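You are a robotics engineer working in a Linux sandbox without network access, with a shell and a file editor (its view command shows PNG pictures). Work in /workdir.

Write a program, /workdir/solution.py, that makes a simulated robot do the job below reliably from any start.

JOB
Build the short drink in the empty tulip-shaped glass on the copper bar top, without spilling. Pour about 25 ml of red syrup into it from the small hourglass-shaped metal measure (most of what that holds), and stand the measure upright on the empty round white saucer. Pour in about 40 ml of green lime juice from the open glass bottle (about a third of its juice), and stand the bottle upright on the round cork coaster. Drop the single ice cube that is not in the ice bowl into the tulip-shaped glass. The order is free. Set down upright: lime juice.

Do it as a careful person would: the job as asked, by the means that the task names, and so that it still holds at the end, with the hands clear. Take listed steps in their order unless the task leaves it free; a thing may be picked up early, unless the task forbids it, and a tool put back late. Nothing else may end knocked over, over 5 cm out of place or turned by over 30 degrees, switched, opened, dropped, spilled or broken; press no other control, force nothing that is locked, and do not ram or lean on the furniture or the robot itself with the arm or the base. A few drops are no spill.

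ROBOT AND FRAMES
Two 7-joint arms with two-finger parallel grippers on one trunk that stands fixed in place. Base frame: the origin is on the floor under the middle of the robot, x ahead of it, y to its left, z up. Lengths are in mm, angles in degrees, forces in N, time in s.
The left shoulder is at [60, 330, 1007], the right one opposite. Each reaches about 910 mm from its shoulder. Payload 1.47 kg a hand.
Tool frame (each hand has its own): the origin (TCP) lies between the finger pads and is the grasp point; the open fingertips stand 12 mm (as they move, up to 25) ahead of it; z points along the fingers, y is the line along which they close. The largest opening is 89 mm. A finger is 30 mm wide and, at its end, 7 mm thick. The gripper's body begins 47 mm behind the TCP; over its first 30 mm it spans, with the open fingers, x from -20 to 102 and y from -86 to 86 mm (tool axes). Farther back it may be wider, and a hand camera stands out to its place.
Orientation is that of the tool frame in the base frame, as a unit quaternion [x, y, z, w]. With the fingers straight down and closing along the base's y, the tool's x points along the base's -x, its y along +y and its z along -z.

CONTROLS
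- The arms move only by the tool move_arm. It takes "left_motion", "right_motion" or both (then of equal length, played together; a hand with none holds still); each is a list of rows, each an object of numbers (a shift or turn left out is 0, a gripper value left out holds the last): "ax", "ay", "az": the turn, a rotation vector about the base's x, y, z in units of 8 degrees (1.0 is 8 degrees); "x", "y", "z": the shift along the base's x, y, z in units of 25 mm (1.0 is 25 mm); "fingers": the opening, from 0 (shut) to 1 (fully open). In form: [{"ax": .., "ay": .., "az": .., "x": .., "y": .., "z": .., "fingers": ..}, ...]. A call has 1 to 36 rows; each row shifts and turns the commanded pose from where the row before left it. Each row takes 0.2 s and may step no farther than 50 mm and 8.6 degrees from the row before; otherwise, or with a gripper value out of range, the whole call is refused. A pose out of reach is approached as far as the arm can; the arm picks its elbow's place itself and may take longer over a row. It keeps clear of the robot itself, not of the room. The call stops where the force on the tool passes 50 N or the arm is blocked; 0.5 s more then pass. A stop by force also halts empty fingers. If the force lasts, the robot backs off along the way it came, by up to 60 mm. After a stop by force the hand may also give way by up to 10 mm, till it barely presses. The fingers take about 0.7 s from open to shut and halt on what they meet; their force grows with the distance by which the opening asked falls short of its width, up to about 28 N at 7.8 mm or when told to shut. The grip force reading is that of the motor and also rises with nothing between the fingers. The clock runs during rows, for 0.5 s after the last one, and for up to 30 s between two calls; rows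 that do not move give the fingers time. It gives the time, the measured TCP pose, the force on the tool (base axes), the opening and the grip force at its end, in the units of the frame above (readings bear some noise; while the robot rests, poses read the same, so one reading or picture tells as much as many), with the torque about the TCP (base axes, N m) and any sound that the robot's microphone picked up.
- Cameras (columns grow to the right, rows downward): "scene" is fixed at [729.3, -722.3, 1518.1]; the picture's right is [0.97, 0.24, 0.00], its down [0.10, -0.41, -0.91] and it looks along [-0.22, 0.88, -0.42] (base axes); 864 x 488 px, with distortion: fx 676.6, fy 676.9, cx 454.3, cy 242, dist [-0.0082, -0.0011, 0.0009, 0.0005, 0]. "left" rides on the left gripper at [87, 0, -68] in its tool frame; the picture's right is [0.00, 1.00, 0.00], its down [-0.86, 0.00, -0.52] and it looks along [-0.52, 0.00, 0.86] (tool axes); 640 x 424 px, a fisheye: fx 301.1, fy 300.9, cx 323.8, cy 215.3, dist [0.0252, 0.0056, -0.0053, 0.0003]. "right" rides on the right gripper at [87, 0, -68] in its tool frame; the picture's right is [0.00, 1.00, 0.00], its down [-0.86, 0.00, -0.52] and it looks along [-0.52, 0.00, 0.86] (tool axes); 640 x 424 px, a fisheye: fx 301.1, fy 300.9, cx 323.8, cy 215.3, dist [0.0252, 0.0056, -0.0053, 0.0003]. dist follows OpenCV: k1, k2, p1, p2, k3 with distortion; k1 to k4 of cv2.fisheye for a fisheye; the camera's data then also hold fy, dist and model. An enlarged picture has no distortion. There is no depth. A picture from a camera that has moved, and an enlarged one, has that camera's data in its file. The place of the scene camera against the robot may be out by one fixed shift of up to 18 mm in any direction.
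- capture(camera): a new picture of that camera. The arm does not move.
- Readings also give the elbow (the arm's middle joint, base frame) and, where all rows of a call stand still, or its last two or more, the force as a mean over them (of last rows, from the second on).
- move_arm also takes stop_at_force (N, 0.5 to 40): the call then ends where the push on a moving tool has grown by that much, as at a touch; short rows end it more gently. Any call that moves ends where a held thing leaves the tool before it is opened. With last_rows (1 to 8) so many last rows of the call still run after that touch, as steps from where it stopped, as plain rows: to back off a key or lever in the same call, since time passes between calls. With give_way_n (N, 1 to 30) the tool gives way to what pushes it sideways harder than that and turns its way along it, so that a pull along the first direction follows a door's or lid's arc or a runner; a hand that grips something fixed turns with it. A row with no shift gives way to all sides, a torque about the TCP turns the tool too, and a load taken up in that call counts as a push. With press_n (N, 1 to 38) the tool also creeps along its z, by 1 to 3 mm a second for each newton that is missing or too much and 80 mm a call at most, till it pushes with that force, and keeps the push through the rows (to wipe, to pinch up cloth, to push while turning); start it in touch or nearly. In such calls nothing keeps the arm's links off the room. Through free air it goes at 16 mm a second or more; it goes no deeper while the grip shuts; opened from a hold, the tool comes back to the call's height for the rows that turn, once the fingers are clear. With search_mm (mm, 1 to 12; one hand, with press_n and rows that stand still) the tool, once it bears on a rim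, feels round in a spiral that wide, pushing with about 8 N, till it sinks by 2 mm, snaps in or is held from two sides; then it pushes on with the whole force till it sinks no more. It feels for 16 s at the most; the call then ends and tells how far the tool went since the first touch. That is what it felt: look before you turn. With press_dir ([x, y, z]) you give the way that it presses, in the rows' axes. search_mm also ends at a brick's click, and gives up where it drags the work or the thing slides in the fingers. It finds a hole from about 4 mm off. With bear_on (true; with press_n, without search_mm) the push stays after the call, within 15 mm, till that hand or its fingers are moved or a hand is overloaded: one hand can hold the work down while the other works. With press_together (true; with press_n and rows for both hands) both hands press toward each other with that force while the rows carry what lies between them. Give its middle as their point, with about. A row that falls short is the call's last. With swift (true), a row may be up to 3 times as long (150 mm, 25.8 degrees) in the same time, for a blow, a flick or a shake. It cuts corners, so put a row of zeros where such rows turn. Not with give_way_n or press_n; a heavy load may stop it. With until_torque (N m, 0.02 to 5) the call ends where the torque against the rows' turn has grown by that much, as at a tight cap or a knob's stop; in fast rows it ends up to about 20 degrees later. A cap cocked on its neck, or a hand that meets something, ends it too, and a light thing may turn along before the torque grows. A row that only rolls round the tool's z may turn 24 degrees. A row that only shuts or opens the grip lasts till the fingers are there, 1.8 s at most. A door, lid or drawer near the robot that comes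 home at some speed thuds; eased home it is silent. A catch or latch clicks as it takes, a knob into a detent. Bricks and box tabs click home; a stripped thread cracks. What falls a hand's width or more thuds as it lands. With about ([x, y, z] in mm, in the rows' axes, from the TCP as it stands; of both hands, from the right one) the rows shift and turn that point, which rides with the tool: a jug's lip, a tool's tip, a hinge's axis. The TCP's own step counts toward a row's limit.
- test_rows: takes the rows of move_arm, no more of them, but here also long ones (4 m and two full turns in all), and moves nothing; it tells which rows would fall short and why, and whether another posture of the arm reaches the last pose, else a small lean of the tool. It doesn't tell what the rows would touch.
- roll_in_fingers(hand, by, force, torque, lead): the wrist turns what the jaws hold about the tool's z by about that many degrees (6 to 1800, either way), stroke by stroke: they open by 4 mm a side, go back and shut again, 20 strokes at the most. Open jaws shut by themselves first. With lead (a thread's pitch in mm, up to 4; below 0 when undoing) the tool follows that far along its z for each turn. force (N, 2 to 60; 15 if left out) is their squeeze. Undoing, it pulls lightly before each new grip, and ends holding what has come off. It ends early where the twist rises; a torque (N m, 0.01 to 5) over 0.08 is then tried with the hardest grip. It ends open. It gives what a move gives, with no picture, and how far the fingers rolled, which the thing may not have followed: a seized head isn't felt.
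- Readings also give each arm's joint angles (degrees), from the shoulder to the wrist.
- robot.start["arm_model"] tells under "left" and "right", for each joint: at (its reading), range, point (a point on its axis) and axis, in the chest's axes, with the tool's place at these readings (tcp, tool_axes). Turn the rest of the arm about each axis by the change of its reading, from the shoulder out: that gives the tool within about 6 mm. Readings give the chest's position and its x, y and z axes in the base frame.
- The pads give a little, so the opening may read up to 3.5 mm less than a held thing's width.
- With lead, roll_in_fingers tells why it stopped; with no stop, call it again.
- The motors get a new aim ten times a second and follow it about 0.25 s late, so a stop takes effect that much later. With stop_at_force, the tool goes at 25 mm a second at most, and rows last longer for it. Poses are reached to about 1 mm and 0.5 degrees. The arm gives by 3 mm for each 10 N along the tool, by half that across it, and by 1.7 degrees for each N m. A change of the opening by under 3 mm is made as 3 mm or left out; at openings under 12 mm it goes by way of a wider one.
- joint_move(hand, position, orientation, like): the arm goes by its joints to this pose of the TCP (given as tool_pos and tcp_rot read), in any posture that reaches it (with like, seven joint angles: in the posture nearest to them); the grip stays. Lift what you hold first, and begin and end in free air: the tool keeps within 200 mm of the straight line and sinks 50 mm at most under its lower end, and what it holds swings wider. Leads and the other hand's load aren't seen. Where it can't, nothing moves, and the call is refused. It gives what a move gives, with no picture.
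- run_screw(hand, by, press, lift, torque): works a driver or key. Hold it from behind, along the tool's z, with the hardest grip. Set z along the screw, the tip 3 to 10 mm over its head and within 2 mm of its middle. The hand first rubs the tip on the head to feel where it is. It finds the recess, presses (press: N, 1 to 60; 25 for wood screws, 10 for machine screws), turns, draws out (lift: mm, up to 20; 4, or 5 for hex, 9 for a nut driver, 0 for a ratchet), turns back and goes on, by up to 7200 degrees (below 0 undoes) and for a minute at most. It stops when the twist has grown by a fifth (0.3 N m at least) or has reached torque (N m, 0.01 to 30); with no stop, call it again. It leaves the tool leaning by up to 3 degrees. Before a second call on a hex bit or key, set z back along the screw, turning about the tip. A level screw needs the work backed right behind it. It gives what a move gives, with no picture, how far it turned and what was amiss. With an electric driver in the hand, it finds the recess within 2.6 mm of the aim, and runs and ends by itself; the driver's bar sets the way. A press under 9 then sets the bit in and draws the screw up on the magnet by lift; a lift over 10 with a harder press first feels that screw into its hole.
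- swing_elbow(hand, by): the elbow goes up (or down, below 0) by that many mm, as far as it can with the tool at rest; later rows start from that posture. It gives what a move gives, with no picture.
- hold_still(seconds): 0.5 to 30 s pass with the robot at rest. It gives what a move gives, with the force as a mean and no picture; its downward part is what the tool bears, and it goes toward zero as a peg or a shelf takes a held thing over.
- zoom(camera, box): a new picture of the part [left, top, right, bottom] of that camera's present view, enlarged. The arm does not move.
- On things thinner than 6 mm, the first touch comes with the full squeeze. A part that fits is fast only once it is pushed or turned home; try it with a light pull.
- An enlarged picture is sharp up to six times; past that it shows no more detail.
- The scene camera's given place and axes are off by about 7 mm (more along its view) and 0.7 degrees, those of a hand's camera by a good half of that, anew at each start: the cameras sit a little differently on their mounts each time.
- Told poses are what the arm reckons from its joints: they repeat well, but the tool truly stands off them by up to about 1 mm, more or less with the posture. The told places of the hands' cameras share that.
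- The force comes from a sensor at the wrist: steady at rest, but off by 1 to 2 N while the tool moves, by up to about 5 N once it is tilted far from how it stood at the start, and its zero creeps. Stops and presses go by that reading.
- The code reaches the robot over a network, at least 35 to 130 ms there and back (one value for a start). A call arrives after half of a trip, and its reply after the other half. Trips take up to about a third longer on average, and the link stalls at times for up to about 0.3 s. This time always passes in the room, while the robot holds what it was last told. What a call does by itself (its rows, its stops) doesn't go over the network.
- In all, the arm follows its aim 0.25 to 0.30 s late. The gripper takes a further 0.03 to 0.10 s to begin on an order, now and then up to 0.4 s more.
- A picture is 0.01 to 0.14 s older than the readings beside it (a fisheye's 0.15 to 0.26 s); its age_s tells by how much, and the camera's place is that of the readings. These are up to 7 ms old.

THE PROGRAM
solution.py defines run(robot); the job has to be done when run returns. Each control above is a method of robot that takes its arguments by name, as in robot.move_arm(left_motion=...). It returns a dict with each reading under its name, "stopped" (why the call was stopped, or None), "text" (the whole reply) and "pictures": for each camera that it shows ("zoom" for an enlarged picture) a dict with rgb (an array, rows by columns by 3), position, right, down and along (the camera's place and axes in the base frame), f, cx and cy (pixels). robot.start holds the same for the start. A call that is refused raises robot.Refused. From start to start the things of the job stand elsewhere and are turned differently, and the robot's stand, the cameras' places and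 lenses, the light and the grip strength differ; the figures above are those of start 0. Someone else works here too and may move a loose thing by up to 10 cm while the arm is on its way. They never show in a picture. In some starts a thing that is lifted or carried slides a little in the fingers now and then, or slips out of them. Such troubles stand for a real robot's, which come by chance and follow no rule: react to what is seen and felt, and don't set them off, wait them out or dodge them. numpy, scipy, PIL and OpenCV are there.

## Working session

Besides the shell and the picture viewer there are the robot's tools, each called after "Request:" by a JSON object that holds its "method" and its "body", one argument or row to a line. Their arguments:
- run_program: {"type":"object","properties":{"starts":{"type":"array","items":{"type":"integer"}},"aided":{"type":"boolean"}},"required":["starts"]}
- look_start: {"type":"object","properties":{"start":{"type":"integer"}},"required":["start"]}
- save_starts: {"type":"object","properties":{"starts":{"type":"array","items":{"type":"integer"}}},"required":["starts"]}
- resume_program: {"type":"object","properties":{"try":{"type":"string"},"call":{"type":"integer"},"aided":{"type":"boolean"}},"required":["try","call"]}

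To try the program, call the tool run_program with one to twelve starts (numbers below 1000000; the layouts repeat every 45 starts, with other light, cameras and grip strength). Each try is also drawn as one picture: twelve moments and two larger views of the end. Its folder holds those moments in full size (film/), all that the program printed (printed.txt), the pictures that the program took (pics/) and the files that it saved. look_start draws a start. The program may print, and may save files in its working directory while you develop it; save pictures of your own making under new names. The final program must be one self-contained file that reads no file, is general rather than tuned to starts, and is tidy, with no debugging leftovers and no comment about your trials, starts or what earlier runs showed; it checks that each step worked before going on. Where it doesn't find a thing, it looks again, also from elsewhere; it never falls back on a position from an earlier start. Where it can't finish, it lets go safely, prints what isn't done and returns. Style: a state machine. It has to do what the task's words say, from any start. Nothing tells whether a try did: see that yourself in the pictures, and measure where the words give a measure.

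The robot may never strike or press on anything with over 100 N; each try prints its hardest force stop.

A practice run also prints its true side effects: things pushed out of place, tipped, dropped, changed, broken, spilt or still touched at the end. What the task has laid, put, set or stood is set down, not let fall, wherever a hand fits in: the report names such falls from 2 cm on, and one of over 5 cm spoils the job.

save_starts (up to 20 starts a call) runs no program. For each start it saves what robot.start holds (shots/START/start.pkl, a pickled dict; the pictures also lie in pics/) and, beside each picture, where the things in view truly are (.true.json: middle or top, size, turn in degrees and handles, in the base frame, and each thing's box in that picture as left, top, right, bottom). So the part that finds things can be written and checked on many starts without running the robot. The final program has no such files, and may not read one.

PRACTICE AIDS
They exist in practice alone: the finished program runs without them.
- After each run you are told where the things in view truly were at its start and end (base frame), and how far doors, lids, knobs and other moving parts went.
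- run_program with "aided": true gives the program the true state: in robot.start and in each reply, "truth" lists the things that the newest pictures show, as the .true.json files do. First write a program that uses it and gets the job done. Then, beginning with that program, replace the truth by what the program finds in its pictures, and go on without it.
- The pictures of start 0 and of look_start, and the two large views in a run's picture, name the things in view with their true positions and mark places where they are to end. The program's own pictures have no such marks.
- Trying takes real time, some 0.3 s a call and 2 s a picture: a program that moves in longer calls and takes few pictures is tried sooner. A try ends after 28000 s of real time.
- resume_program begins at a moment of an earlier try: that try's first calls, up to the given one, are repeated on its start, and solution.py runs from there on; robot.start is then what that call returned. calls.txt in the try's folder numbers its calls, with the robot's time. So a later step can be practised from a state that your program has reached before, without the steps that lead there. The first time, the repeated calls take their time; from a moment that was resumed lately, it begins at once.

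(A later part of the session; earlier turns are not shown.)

```bash
cd /workdir && cat parts/b_things.py parts/f_view.py
```

```text
# ---------------------------------------------------------------- the things of the job

@dataclass(frozen=True)
class Shape:
    """A thing that is round about its upright axis; profiles are (height, radius) pairs."""
    outside: tuple
    inside: tuple = ()

    @property
    def height(self):
        return self.outside[-1][0]

    @property
    def radius(self):
        return max(r for _, r in self.outside)

    @property
    def rim(self):
        return self.outside[-1][1]

    def radius_at(self, z):
        return np.interp(z, *np.transpose(self.outside))

    def bore_at(self, z):
        return np.interp(z, *np.transpose(self.inside))

    def _slices(self):
        edges = np.linspace(self.inside[0][0], self.height, 401)
        z = (edges[1:] + edges[:-1]) / 2
        return edges, z, self.bore_at(z), edges[1] - edges[0]

    def volume_at(self, level):
        edges, _, r, dz = self._slices()
        return np.interp(level, edges, np.r_[0, np.cumsum(np.pi * r * r * dz)]) / 1000

    def holds(self, tilt):
        """What stays inside at this tilt."""
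        _, z, r, dz = self._slices()
        slope = np.tan(np.radians(np.clip(tilt, 0.01, 89.99)))
        dry = np.clip((self.inside[-1][1] - (self.height - z) / slope) / r, -1, 1)
        return float(np.sum(r * r * (np.arccos(dry) - dry * np.sqrt(1 - dry * dry))) * dz / 1000)

    def tilt_for(self, volume):
        """The tilt at which this much stays inside."""
        tilts = np.arange(90.0, -0.1, -0.25)
        return float(np.interp(volume, [self.holds(t) for t in tilts], tilts))

    def skin(self, spacing, around):
        """Points on the outside, from the middle of the foot, with the axis as z."""
        z = np.linspace(0, self.height, int(np.ceil(self.height / spacing)) + 1)[:, None, None]
        rings = self.radius_at(z) * heading(np.arange(around) * 360.0 / around) + z * UP
        return np.r_[np.zeros((1, 3)), rings.reshape(-1, 3)]

    def ring(self, z):
        """Points round the outside at this height."""
        return self.radius_at(z) * heading(np.arange(0, 360, 45.0)) + z * UP

    def lines(self, eye):
        """Points and directions of the lines that it shows to an eye: its rim, its foot and its two sides."""
        points, directions = [], []
        for z, radius in (self.outside[-1], self.outside[0]):
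            angles = np.linspace(0, 360, int(2.5 * radius), endpoint=False)
            points.append(radius * heading(angles) + z * UP)
            directions.append(heading(angles + 90.0))
        z = np.arange(2.0, self.height - 1.0, 3.0)
        radius, slope = self.radius_at(z), self.radius_at(z + 0.5) - self.radius_at(z - 0.5)
        cosine = (radius + slope * (eye[2] - z)) / np.hypot(*eye[:2])
        z, radius, slope, cosine = (values[np.abs(cosine) < 0.9, None] for values in (z, radius, slope, cosine))
        for side in (-1, 1):
            out = heading(bearing(eye) + side * np.degrees(np.arccos(cosine[:, 0])))
            points.append(radius * out + z * UP)
            directions.append(slope * out + UP)
        return np.concatenate(points), np.concatenate(directions)

    @cached_property
    def _distances(self):
        out, z = np.meshgrid(np.arange(200.0), np.arange(300.0), indexing="ij")
        free = (z > self.height) | (out > self.radius_at(z))
        cavity = (z > self.inside[0][0]) & (out < self.bore_at(z) - 0.5) if self.inside else False
        return [ndimage.distance_transform_edt(mask).astype(np.float32) for mask in (free, free | cavity)]

    def distance(self, foot, points, hollow=False):
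        """How far points are from this thing, as a solid or as a vessel, with its foot at that place."""
        out = np.hypot(points[..., 0] - foot[0], points[..., 1] - foot[1])
        return self._distances[hollow][np.minimum(out + 0.5, 199).astype(np.int32),
                                       np.clip(points[..., 2] - foot[2] + 0.5, 0, 299).astype(np.int32)]


class Cube(Shape):
    """A cube, which counts as round where only the room that it takes matters."""

    def lines(self, eye):
        half, steps = self.height / 2, np.linspace(-0.8, 0.8, 12)[:, None]
        points, directions = [], []
        for a, b in itertools.combinations(np.r_[np.eye(3), -np.eye(3)], 2):
            if a @ b == 0 and max((eye - half * UP) @ a, (eye - half * UP) @ b) > half:
                points.append(half * (UP + a + b + steps * np.cross(a, b)))
                directions.append(np.tile(np.cross(a, b), (len(steps), 1)))
        return np.concatenate(points), np.concatenate(directions)


SHAPES = {
    "glass": Shape(((0, 23), (6, 24), (12, 30), (22, 34), (40, 31.5), (68, 25), (86, 27), (110, 35)),
                   ((9.5, 20), (14, 28), (22, 32), (40, 29.5), (68, 23), (86, 25), (110, 33.3))),
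    "measure": Shape(((0, 19.5), (31, 9), (34, 9), (88, 22)), ((35, 8.2), (88, 21.2))),
    "bottle": Shape(((0, 35.5), (79, 35.5), (148, 22.5), (155, 25), (169, 25)),
                    ((5, 33.3), (79, 33.3), (148, 20.3), (155, 22), (169, 22))),
    "cube": Cube(((0, 17), (25, 17))),
    "coaster": Shape(((0, 50), (6, 50))),
    "saucer": Shape(((0, 35), (20, 75)), ((6, 31), (20, 72))),
}


@dataclass(frozen=True)
class Grip:
    """A way to hold a thing. Pairs are ranges that the planner draws from."""
    lowest: tuple       # height on the thing of the lower edge of the pads
    pitch: tuple        # how far the fingers point below the level
    ahead: tuple        # how far the thing's axis lies ahead of the TCP
    opening: tuple      # of the fingers on their way in
    width: float        # of the thing between the pads
    cost: tuple         # of choosing it, at the least and at the most pitch
    suits: bool = True  # whether the thing's task can be done in this hold, or it can only be moved


@dataclass(frozen=True)
class Pour:
    """What is poured from a vessel, and how."""
    amount: float
    slack: float        # by which it may fall short
    most_tilt: float
    pause_tilt: float   # at which it is held while the drink is gauged
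    sides: dict         # ways that it may be tipped, from the heading of the fingers, with their costs
    lip_path: tuple     # (tilt, how far the lip is then short of the middle of the glass) pairs


@dataclass(frozen=True)
class Task:
    """Where a thing is to go, and how it can be held."""
    stand: str
    stand_heights: tuple    # range for the height of its foot, over that of the stand, when it is let go
    stand_slack: float      # how far from the middle of the stand it may be put
    sag: float              # room kept under it, in case it sinks in the fingers
    grips: tuple


POURS = {
    "measure": Pour(25.0, 6.0, 62.0, 0.0, {0.0: 0.0, -20.0: 0.7, 20.0: 0.7, -50.0: 5.0, 50.0: 5.0},
                    ((0, 0), (25, -3), (40, 0), (62, 8))),
    "bottle": Pour(40.0, 3.5, 94.0, 79.0, {-90.0: 0.0, 90.0: 0.0}, ((0, 10), (90, 10))),
}
TASKS = {
    "cube": Task("glass", (88.0, 112.0), 0.0, 0.0, (
        Grip((8, 8), (45, 90), (10, 14), (46, 64), 26.0, (0, 0)),)),
    "measure": Task("saucer", (6.0, 6.0), 4.0, 0.0, (
        Grip((18.5, 18.5), (17, 28), (5, 12), (40, 66), 27.0, (0, 2)),          # by the waist
        Grip((18.5, 18.5), (28, 40), (5, 12), (40, 66), 27.0, (2, 6)),          # steeper, where it may come to lean
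        Grip((64, 66), (8, 70), (7, 13), (58, 72), 43.0, (12, 12)),             # by the rim
        Grip((66, 66), (60, 90), (6, 12), (58, 72), 43.0, (13, 13), False))),
    "bottle": Task("coaster", (6.0, 6.0), 8.0, 30.0, (
        Grip((38, 48), (9, 25), (4, 9), (89, 89), 71.0, (0, 0)),                # by the body
        Grip((132, 132), (0, 90), (4, 11), (66, 80), 50.0, (1, 1), False))),    # by the neck
}
# ---------------------------------------------------------------- pictures

GRAIN = 1.2                             # pixels to a mm, at the most, at which outlines are sought
CUBE_SHARE = 0.12                       # of the top of the drink that a floating cube covers at least
MENISCUS = 1.2                          # the drink stands this much higher at the wall of the glass


class View:
    """A picture with the place and lens of its camera, and the parts of it that the robot hides."""

    def __init__(self, picture, camera, balls):
        self.camera, self.rgb = camera, picture["rgb"]
        self.told = np.array(picture["position"]), np.array([picture[axis] for axis in ("right", "down", "along")])
        self.position, self.axes = self.told
        self.focal = np.array([picture["f"], picture.get("fy", picture["f"])])
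        self.centre = np.array([picture["cx"], picture["cy"]])
        self.fisheye = picture.get("model") == "fisheye"
        self.dist = np.array(picture.get("dist", np.zeros(5)), float)
        self.balls = balls

    @property
    def logs(self):
        return cv2.LUT(self.rgb, np.log(np.arange(12.0, 268.0, dtype=np.float32)))

    def mount(self, error):
        """Corrects the told pose by a turn (degrees) and a shift, both in the camera's own axes."""
        position, axes = self.told
        self.position, self.axes = position + error[3:] @ axes, turn(error[:3]).T @ axes
        return self

    def project(self, points):
        local = (points - self.position) @ self.axes.T
        off = np.maximum(np.hypot(local[..., 0], local[..., 1]), 1e-9)
        if self.fisheye:
            angle = np.minimum(np.arctan2(off, local[..., 2]), 1.5)
            reach = angle * np.polyval(np.r_[self.dist[3::-1], 1.0], angle * angle)
        else:
            slope = np.minimum(off / np.maximum(local[..., 2], 1e-9), 2.0)
            reach = slope * np.polyval(np.r_[self.dist[1::-1], 1.0], slope * slope)
        return local[..., :2] * (reach / off)[..., None] * self.focal + self.centre

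    def rays(self, pixels):
        """Directions of pixels in the camera's own axes."""
        flat = (pixels - self.centre) / self.focal
        angle = reach = np.maximum(np.linalg.norm(flat, axis=-1, keepdims=True), 1e-9)
        for _ in range(5 * self.fisheye):
            angle = reach / np.polyval(np.r_[self.dist[3::-1], 1.0], angle * angle)
        angle = angle if self.fisheye else np.arctan(reach)
        return np.concatenate([flat * np.sin(angle) / reach, np.cos(angle)], -1)

    def on_plane(self, rays, height=0.0):
        rays = rays @ self.axes
        return self.position + rays * (TABLE + height - self.position[2]) / rays[..., 2:]

    @cached_property
    def clear(self):
        """1 where the picture shows the room, 0 where one of the balls or the edge of the lens hides it."""
        (rows, columns), balls = self.rgb.shape[:2], self.balls
        rays = self.rays(np.stack(np.meshgrid(np.arange(0.5, columns, 2), np.arange(0.5, rows, 2)), -1))
        local = (balls[:, :3] - self.position) @ self.axes.T
        away = np.linalg.norm(local, axis=1)
        outside = away > balls[:, 3] + 5.0
        limits = np.sqrt(1 - (balls[outside, 3] / away[outside]) ** 2)
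        clear = (rays @ unit(local[outside]).T < limits).all(-1) & (rays[..., 2] > np.cos(np.radians(58.0)))
        if self.camera in HANDS:
            clear &= rays[..., 1] < 0.6 * rays[..., 2]      # the body of the gripper
        return cv2.resize(clear.astype(np.uint8), (columns, rows))

    def shows(self, points):
        return self.sample(self.clear, points) > 0

    def sample(self, image, points):
        """Values of an image of this view at points in the room; 0 outside of it."""
        pixels = self.project(points).astype(np.float32)
        return cv2.remap(image, pixels.reshape(len(pixels), -1, 2), None, cv2.INTER_LINEAR).reshape(
            points.shape[:-1] + image.shape[2:])


def blur(image, sigma):
    return cv2.GaussianBlur(image, (0, 0), sigma)


def edge_field(logs):
    """Edges as vectors at twice the angle of their normal, nearly 1 long where they stand out."""
    logs = blur(logs, 0.6)
    across, along = cv2.Sobel(logs, -1, 0, 1, scale=0.125), cv2.Sobel(logs, -1, 1, 0, scale=0.125)
    parts = across ** 2 - along ** 2, 2 * across * along, across ** 2 + along ** 2
    tensor = blur(np.stack([part.mean(-1) for part in parts], -1), 0.8)
    return tensor[..., :2] / (tensor[..., 2] + 0.7 * blur(tensor[..., 2], 3.5) + 0.016 ** 2)[..., None]


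def plane_grid(low, high, cell):
    """Points on the bar top; x grows with the row and y with the column."""
    return on_table(np.stack(np.meshgrid(*(np.arange(a, b, cell) for a, b in zip(low, high)), indexing="ij"), -1))


def mount_errors(views):
    """How each hand camera sits off its told pose, from the pattern of the bar top seen from many places."""
    cell, half, reach = 1.5, 16, 10
    grid = plane_grid((TABLE_FRONT, -650.0), (1050.0, 650.0), cell)
    margin = half + reach
    rows, columns = np.mgrid[margin:grid.shape[0] - margin:20, margin:grid.shape[1] - margin:20].reshape(2, -1)
    errors, sizes = np.zeros((2, 6)), np.array([0.4, 0.4, 0.4, 4.0, 4.0, 4.0])
    for _ in range(2):
        patterns, merits, sightings = [], [], []
        for view in views:
            view.mount(errors[HANDS.index(view.camera)])
            grey = view.sample(view.logs.mean(-1), grid)
            pattern = blur(grey, 1.0) - blur(grey, 4.0)
            patterns.append(pattern / np.sqrt(blur(pattern ** 2, 5.0) + 1e-5))
            whole = ndimage.minimum_filter(view.shows(grid) & (np.abs(pattern) < 0.12), 2 * half + 1)
            merits.append(whole[rows, columns] * unit(view.position - grid[rows, columns])[:, 2])
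        for row, column, merit in zip(rows, columns, np.transpose(merits)):
            first, *others = np.argsort(-merit)[:max((merit > 0.55).sum(), 1)]
            patch = patterns[first][row - half:row + half + 1, column - half:column + half + 1]
            for other in others:
                window = patterns[other][row - margin:row + margin + 1, column - margin:column + margin + 1]
                match, shift = peak(cv2.matchTemplate(window, patch, cv2.TM_CCOEFF_NORMED))
                if match > 0.55:
                    spot = grid[row, column]
                    sightings += [(first, spot), (other, spot + np.r_[cell * (shift - reach), 0.0])]
        if len(sightings) < 60:
            raise Trouble("the bar top shows too little pattern")
        index, spots = (np.array(part) for part in zip(*sightings))
        rays = {i: (spots[index == i] - view.position) @ view.axes.T for i, view in enumerate(views)}

        def misfit(x):
            for i, view in enumerate(views):
                spots[index == i] = view.mount(x.reshape(2, 6)[HANDS.index(view.camera)]).on_plane(rays[i])
            return np.r_[(spots[::2] - spots[1::2])[:, :2].ravel(), (x.reshape(2, 6) / sizes).ravel()]

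        for scale in (3.0, 0.7):
            fit = optimize.least_squares(misfit, errors.ravel(), loss="cauchy", f_scale=scale)
            errors = fit.x.reshape(2, 6)
    return dict(zip(HANDS, errors))


def peak(scores):
    """The highest score and its place, to a fraction of a cell."""
    index = np.array(np.unravel_index(np.argmax(scores), scores.shape))
    top, place = scores[tuple(index)], index.astype(float)
    for axis, step in enumerate(np.eye(scores.ndim, dtype=int)):
        if 0 < index[axis] < scores.shape[axis] - 1:
            before, after = scores[tuple(index - step)], scores[tuple(index + step)]
            place[axis] += (after - before) / (4 * top - 2 * before - 2 * after + 1e-9)
    return float(top), place


def outline_match(view, name, feet, rots):
    """How well a picture shows the lines of a thing in each of these nearby poses, and what share is in sight."""
    foot, rot = feet[len(feet) // 2], rots[len(rots) // 2]
    points, directions = SHAPES[name].lines((view.position - foot) @ rot)
    spots = foot + points @ rot.T
    run = view.project(spots + 0.1 * directions @ rot.T) - view.project(spots)
    twice = 2 * np.arctan2(-run[:, 1], run[:, 0])
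    shrink = min(1.0, GRAIN * np.linalg.norm(spots.mean(0) - view.position) / view.focal[0])
    edges = cv2.resize(edge_field(cv2.resize(view.logs, None, fx=shrink, fy=shrink, interpolation=cv2.INTER_AREA)),
                       view.clear.shape[::-1])
    seen = view.shows(spots[None])[0]
    if not seen.any():
        return np.zeros(len(feet)), 0.0
    found = view.sample(edges, feet[:, None] + points[seen] @ np.swapaxes(rots, 1, 2))
    return (found[..., 0] * np.cos(twice[seen]) + found[..., 1] * np.sin(twice[seen])).mean(1), seen.mean()


def fit_pose(views, name, pose_of, spans):
    """The parameters, within these (reach, step) spans, of the pose that the pictures show best, and its match."""
    axes = [step * np.arange(-round(reach / step), round(reach / step) + 1) for reach, step in spans]
    grid = np.stack(np.meshgrid(*axes, indexing="ij"), -1)
    matches, shares = zip(*(outline_match(view, name, *pose_of(grid.reshape(-1, len(spans)))) for view in views))
    match, index = peak((np.dot(shares, matches) / max(sum(shares), 0.3)).reshape(grid.shape[:-1]))
    return grid.reshape(-1, len(spans))[0] + index * [step for _, step in spans], match


def fit_standing(views, name, foot, yaw=0.0, reach=9.0, yaw_reach=12.0):
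    """The foot and the turn of a thing that stands near this place, and how well the pictures show it there."""
    def pose_of(x):
        return foot + x * [1.0, 1.0, 0.0], turn((yaw + x[:, 2:]) * UP)

    x, match = fit_pose(views, name, pose_of, [(reach, 1.0), (reach, 1.0), (yaw_reach * (name == "cube"), 3.0)])
    return foot + x * [1.0, 1.0, 0.0], yaw + x[2], match


def confirm(view, name, foot, yaw=0.0, slack=8.0):
    """The foot and the turn of a thing as the picture shows it; Trouble if it is not in line with this place."""
    fitted, yaw, match = fit_standing([view], name, foot, yaw, reach=18.0, yaw_reach=18.0)
    if match < 0.16 or np.linalg.norm(np.cross(fitted - foot, unit(foot - view.position))) > slack:
        raise Trouble(f"the {name} is not seen where it was")
    return fitted, yaw


def fit_sunk(view, name, foot):
    """How far a vessel that is held upright hangs under this place of its foot; 0 unless the picture shows it."""
    middle, aside = 15.0, np.cross(UP, heading(bearing(foot - view.position)))

    def pose_of(x):
        return foot - (middle + x[:, :1]) * UP + x[:, 1:] * aside, np.tile(np.eye(3), (len(x), 1, 1))

    x, match = fit_pose([view], name, pose_of, [(24.0, 1.5), (6.0, 1.5)])
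    return middle + x[0] if match > 0.2 else 0.0


class Gauge:
    """Reads the level of the drink off the far wall of the glass, in pictures that are all taken from one place."""

    HEIGHTS = np.arange(8.0, 56.0, 0.1)
    DEPTH = np.array([1.0, -3.0, 1.0])      # weights of log colours: the drink is redder and darker than the copper

    def __init__(self, view, glass, level):
        """Starts from a picture with the drink at about this level."""
        shape, heights = SHAPES["glass"], self.HEIGHTS[:, None, None]
        arc = heading(bearing(glass - view.position) + np.linspace(-60.0, 60.0, 61))
        self.glass, self.wall = glass, glass + heights * UP + shape.bore_at(np.maximum(heights, 17.0)) * arc
        rays = view.position - self.wall
        at_rim = np.linalg.norm((self.wall - glass + rays * (shape.height - heights) / rays[..., 2:])[..., :2], axis=-1)
        self.in_sight = (at_rim < shape.rim - 2.0) | (at_rim > shape.rim + 12.0)     # not hidden by the near rim
        self.first = self.colours(view)
        depth = self.first @ self.DEPTH
        self.start = self.level = level and self.edge(depth, level + MENISCUS, 3.0) - MENISCUS
        under, over = depth[np.searchsorted(self.HEIGHTS, self.level + MENISCUS + np.array([-2.5, 2.5]))]
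        if level and np.percentile(under - over, 40) < 0.2:
            raise Trouble("the level of the drink is not in sight")

    def colours(self, view):
        return view.sample(blur(view.logs, 1.2), self.wall)

    def edge(self, values, near, reach):
        """The height, near this one, at which values on the wall fall most steeply."""
        slopes = np.maximum(ndimage.gaussian_filter1d(values, 5.0, axis=0, order=1), -0.06)
        rise = (slopes * self.in_sight).sum(1)
        return self.HEIGHTS[np.argmin(np.where(np.abs(self.HEIGHTS - near) < reach, rise, np.inf))]

    def poured(self, view):
        """How much has been poured in since the first picture, from the top of the band that has changed in colour."""
        confirm(view, "glass", self.glass)
        change = self.colours(view) - self.first
        change -= np.median(change[-100:][self.in_sight[-100:]], 0)     # the camera sets its exposure anew
        change = np.maximum(np.abs(change).max(-1), np.abs(change @ self.DEPTH) / 2.0)
        votes = (np.minimum(change / 0.1 - 1, 1) * self.in_sight).mean(1) * (self.HEIGHTS > self.level + MENISCUS)
        if np.cumsum(votes).max() > 3.0:
            self.level = max(self.edge(change, self.HEIGHTS[np.argmax(np.cumsum(votes))], 1.5) - MENISCUS, self.level)
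        return SHAPES["glass"].volume_at(self.level) - SHAPES["glass"].volume_at(self.start)


def drink_top(view, glass, level):
    """The log colours of the top of the drink."""
    radii = 24.0 * np.sqrt(np.linspace(0, 1, 12))[:, None, None]
    points = glass + level * UP + radii * heading(np.arange(0, 360, 10.0))
    return view.sample(blur(view.logs, 1.0), points).reshape(-1, 3)


def cube_share(top):
    """How much of the top of the drink is pale, as it is where an ice cube floats."""
    return np.mean(top[:, 1] > np.percentile(top[:, 1], 20) + 0.5)
```

```bash
cd /workdir && ls runs/071_start165/pics | grep zoom | head -30; cat > /tmp/m165.py <<'E'
import cv2,glob,numpy as np
fs=sorted(glob.glob('/workdir/runs/071_start165/pics/*zoom.png'))
print(len(fs))
ims=[cv2.imread(f) for f in fs[:9]]
print([i.shape for i in ims])
ims=[cv2.resize(i,(430,430)) for i in ims]
cv2.imwrite('/workdir/view/a.png',np.vstack([np.hstack(ims[i:i+3]) for i in (0,3,6)]))
E
python3 /tmp/m165.py
```

```text
1003_zoom.json
1003_zoom.png
140_zoom.json
140_zoom.png
141_zoom.json
141_zoom.png
147_zoom.json
147_zoom.png
153_zoom.json
153_zoom.png
158_zoom.json
158_zoom.png
306_zoom.json
306_zoom.png
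307_zoom.json
307_zoom.png
443_zoom.json
443_zoom.png
444_zoom.json
444_zoom.png
585_zoom.json
585_zoom.png
586_zoom.json
586_zoom.png
591_zoom.json
591_zoom.png
596_zoom.json
596_zoom.png
601_zoom.json
601_zoom.png
24
[(640, 640, 3), (640, 640, 3), (640, 640, 3), (640, 640, 3), (640, 640, 3), (640, 640, 3), (640, 640, 3), (640, 640, 3), (640, 640, 3)]
```

View /workdir/view/a.png

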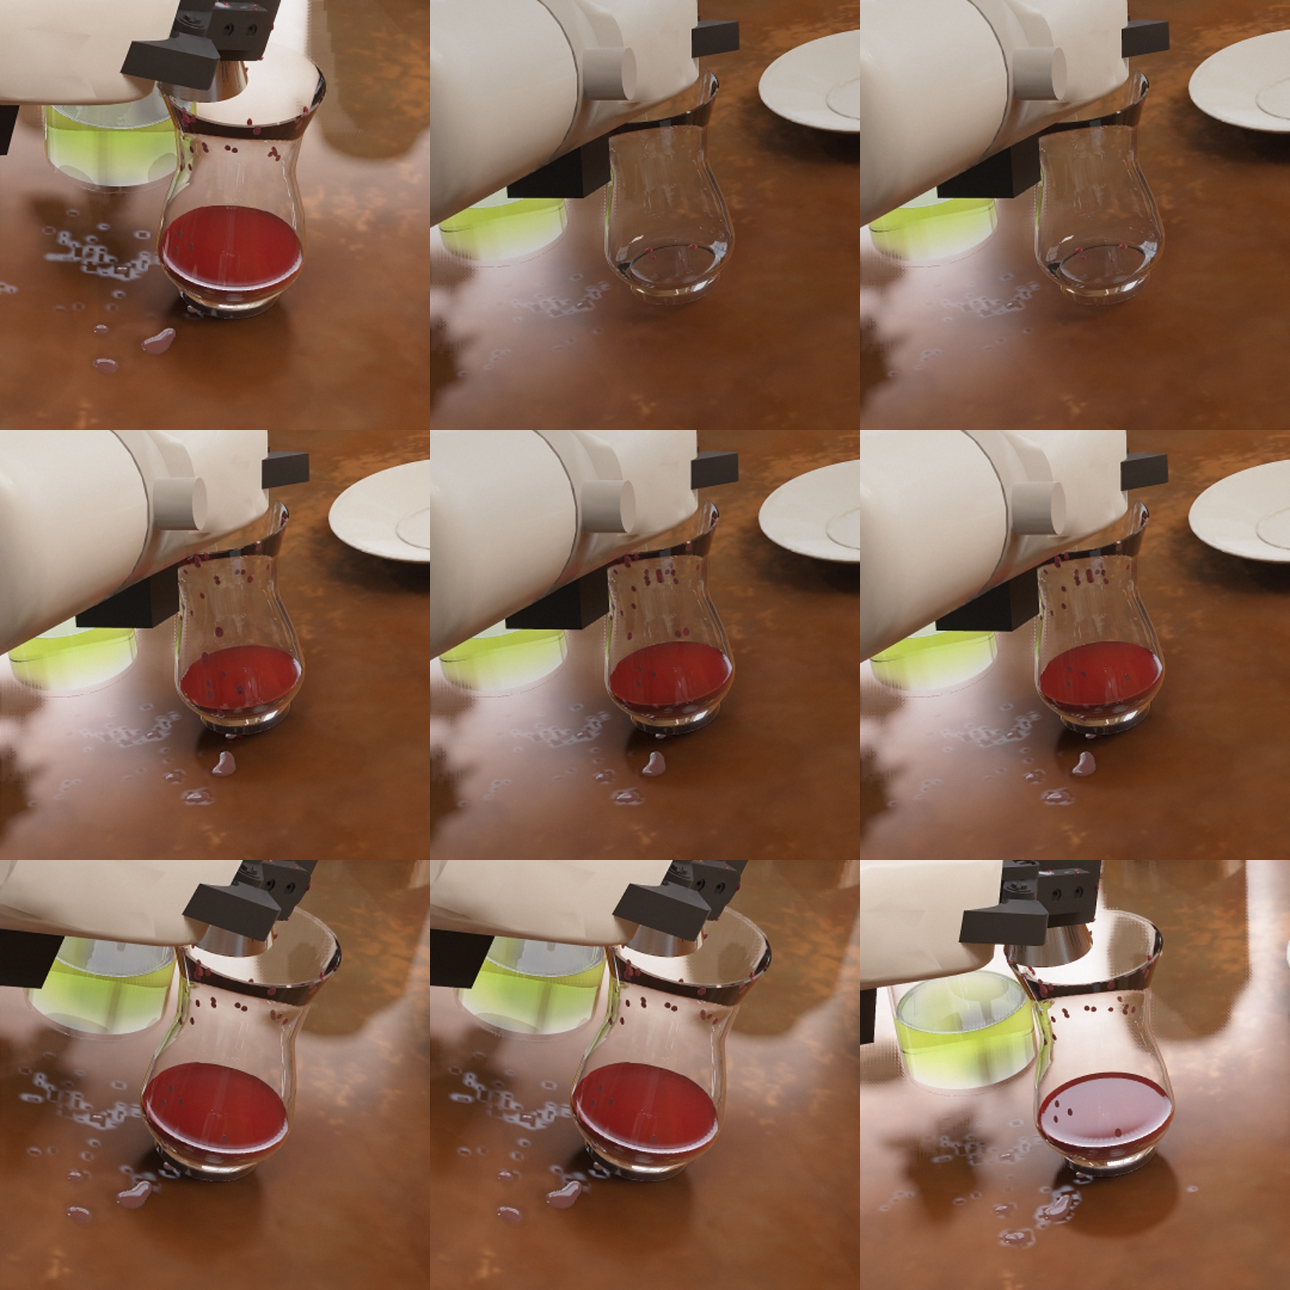

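```bash
cd /workdir && grep "confirm glass\|watch\|level\|find glass" runs/071_start165/log.txt | cut -c1-200 | head -40; echo; grep -h "confirm glass" runs/07[01]_*/log.txt | cut -c1-120 | head -80
```

```text
 195 #94 t96.0    find glass [527.2 115.2 940. ] err [ 1.2 -1.8]
 590 #116 t186.9    watch right away 806 elev 29 from -111 hidden 0.00
 591 #117 t186.9    confirm glass match 0.30 off [ 5.8 12.2] err [ 7.  10.4]
 625 #123 t195.2    level 0.0 -> 12.1, poured 4.1 ml, was due 25.0
 654 #128 t205.5    level 12.1 -> 14.7, poured 10.0 ml, was due 20.9
 677 #133 t214.3    level 14.7 -> 14.8, poured 10.2 ml, was due 15.0
 913 #247 t367.1    find glass [526.9 115.1 940. ] err [ 0.9 -1.9]
1085 #267 t448.1    watch right away 678 elev 35 from -98 hidden 0.00
1087 #268 t448.1    confirm glass match 0.30 off [ 0.1 -2.1] err [ 1.  -3.9]
1089 #269 t448.1   TROUBLE the level of the drink is not in sight
1303 #373 t581.9    find glass [527.  115.2 940. ] err [ 1.  -1.8]
1437 #398 t668.6    watch right away 748 elev 32 from -95 hidden 0.00
1438 #399 t668.6    confirm glass match 0.32 off [-0.4 -4.2] err [ 0.6 -6. ]
1439 #400 t668.6   TROUBLE the level of the drink is not in sight
1596 #513 t810.2    find glass [527.1 115.3 940. ] err [ 1.1 -1.7]
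1724 #534 t889.2    watch left away 625 elev 38 from 94 hidden 0.25
1725 #535 t889.2    confirm glass match 0.30 off [-1.9  3.4] err [-0.9  1.7]
1742 #541 t899.0    level 17.8 -> 17.8, poured 0.0 ml, was due 14.8
1757 #546 t907.9    level 17.8 -> 17.8, poured 0.0 ml, was due 14.8
1771 #551 t916.8    level 17.8 -> 17.8, poured 0.0 ml, was due 14.8
1921 #652 t1047.2    find glass [527.1 114.9 940. ] err [ 1.1 -2.1]
2123 #755 t1193.3    find glass [527.  115.4 940. ] err [ 1.  -1.6]
2247 #776 t1276.4    watch right away 668 elev 34 from -115 hidden 0.00
2248 #777 t1276.4    confirm glass match 0.35 off [-1.  -2.5] err [ 0.  -4.1]
2263 #783 t1284.9    level 20.8 -> 20.8, poured 0.0 ml, was due 14.8
2279 #788 t1293.9    level 20.8 -> 20.8, poured 0.0 ml, was due 14.8
2291 #793 t1302.8    level 20.8 -> 20.8, poured 0.0 ml, was due 14.8
2458 #906 t1456.1    find glass [527.  115.2 940. ] err [ 1.  -1.8]
2574 #926 t1531.2    watch right away 699 elev 36 from -92 hidden 0.00
2575 #927 t1531.2    confirm glass match 0.30 off [ 0.1 -3.2] err [ 1.1 -5. ]
2589 #933 t1539.3    level 22.0 -> 22.0, poured 0.0 ml, was due 14.8
2607 #938 t1548.3    level 22.0 -> 22.0, poured 0.0 ml, was due 14.8
2621 #943 t1557.0    level 22.0 -> 22.0, poured 0.0 ml, was due 14.8

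 319 #117 t200.0    confirm glass match 0.34 off [-0.2 -4.2] err [-1.4 -3. ]
 457 #168 t289.2    confirm glass match 0.32 off [-1.9 -5.4] err [-3.2 -4.2]
 787 #241 t420.1    confirm glass match 0.32 off [ 0.4 -4. ] err [-0.9 -2.9]
 591 #117 t186.9    confirm glass match 0.30 off [ 5.8 12.2] err [ 7.  10.4]
1087 #268 t448.1    confirm glass match 0.30 off [ 0.1 -2.1] err [ 1.  -3.9]
1438 #399 t668.6    confirm glass match 0.32 off [-0.4 -4.2] err [ 0.6 -6. ]
1725 #535 t889.2    confirm glass match 0.30 off [-1.9  3.4] err [-0.9  1.7]
2248 #777 t1276.4    confirm glass match 0.35 off [-1.  -2.5] err [ 0.  -4.1]
2575 #927 t1531.2    confirm glass match 0.30 off [ 0.1 -3.2] err [ 1.1 -5. ]
 593 #120 t189.9    confirm glass match 0.33 off [-2.4  6. ] err [-2.6  5.9]
 775 #176 t289.9    confirm glass match 0.37 off [-2.7  5.6] err [-2.9  5.5]
1248 #246 t421.9    confirm glass match 0.35 off [-2.   5.2] err [-2.2  5.1]
 846 #142 t246.3    confirm glass match 0.36 off [-0.1 -3.8] err [-0.3 -2.8]
1044 #190 t326.1    confirm glass match 0.42 off [ 1.  -2.2] err [ 0.8 -1.2]
1415 #260 t451.4    confirm glass match 0.36 off [-0.8 -1.1] err [-1.  -0.1]
 656 #123 t222.7    confirm glass match 0.26 off [ 0.5 -2.4] err [-1.9 -2.2]
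 865 #185 t331.3    confirm glass match 0.36 off [-0.7 -6.4] err [-3.1 -6.3]
1333 #258 t470.6    confirm glass match 0.40 off [0.1 2. ] err [-2.3  2.1]
 604 #120 t189.9    confirm glass match 0.36 off [-1.3  7.9] err [-0.5  7.4]
 785 #175 t285.6    confirm glass match 0.39 off [-3.1 -2.9] err [-2.2 -3.5]
1254 #245 t413.1    confirm glass match 0.36 off [-1.7  6.8] err [-0.8  6.3]
 629 #114 t197.5    confirm glass match 0.40 off [ 1.8 -4.1] err [ 0.8 -2.4]
 807 #172 t292.5    confirm glass match 0.37 off [ 2.3 -3.9] err [ 1.3 -2.2]
1270 #248 t426.7    confirm glass match 0.29 off [-1.7  1.4] err [-2.7  3.1]
 693 #120 t213.1    confirm glass match 0.37 off [ 0.1 -1.1] err [ 0.6 -0.3]
1247 #295 t482.8    confirm glass match 0.37 off [-0.  -0.8] err [ 0.7 -0. ]
1585 #373 t621.8    confirm glass match 0.35 off [-3.2  4.8] err [-2.5  5.6]
 605 #117 t199.7    confirm glass match 0.29 off [ 0.3 -4.5] err [-0.9 -4.8]
 800 #176 t301.9    confirm glass match 0.31 off [ 0.4 -3.4] err [-0.8 -3.6]
1253 #252 t440.3    confirm glass match 0.28 off [ 0.9 -3.4] err [-0.3 -3.7]
```

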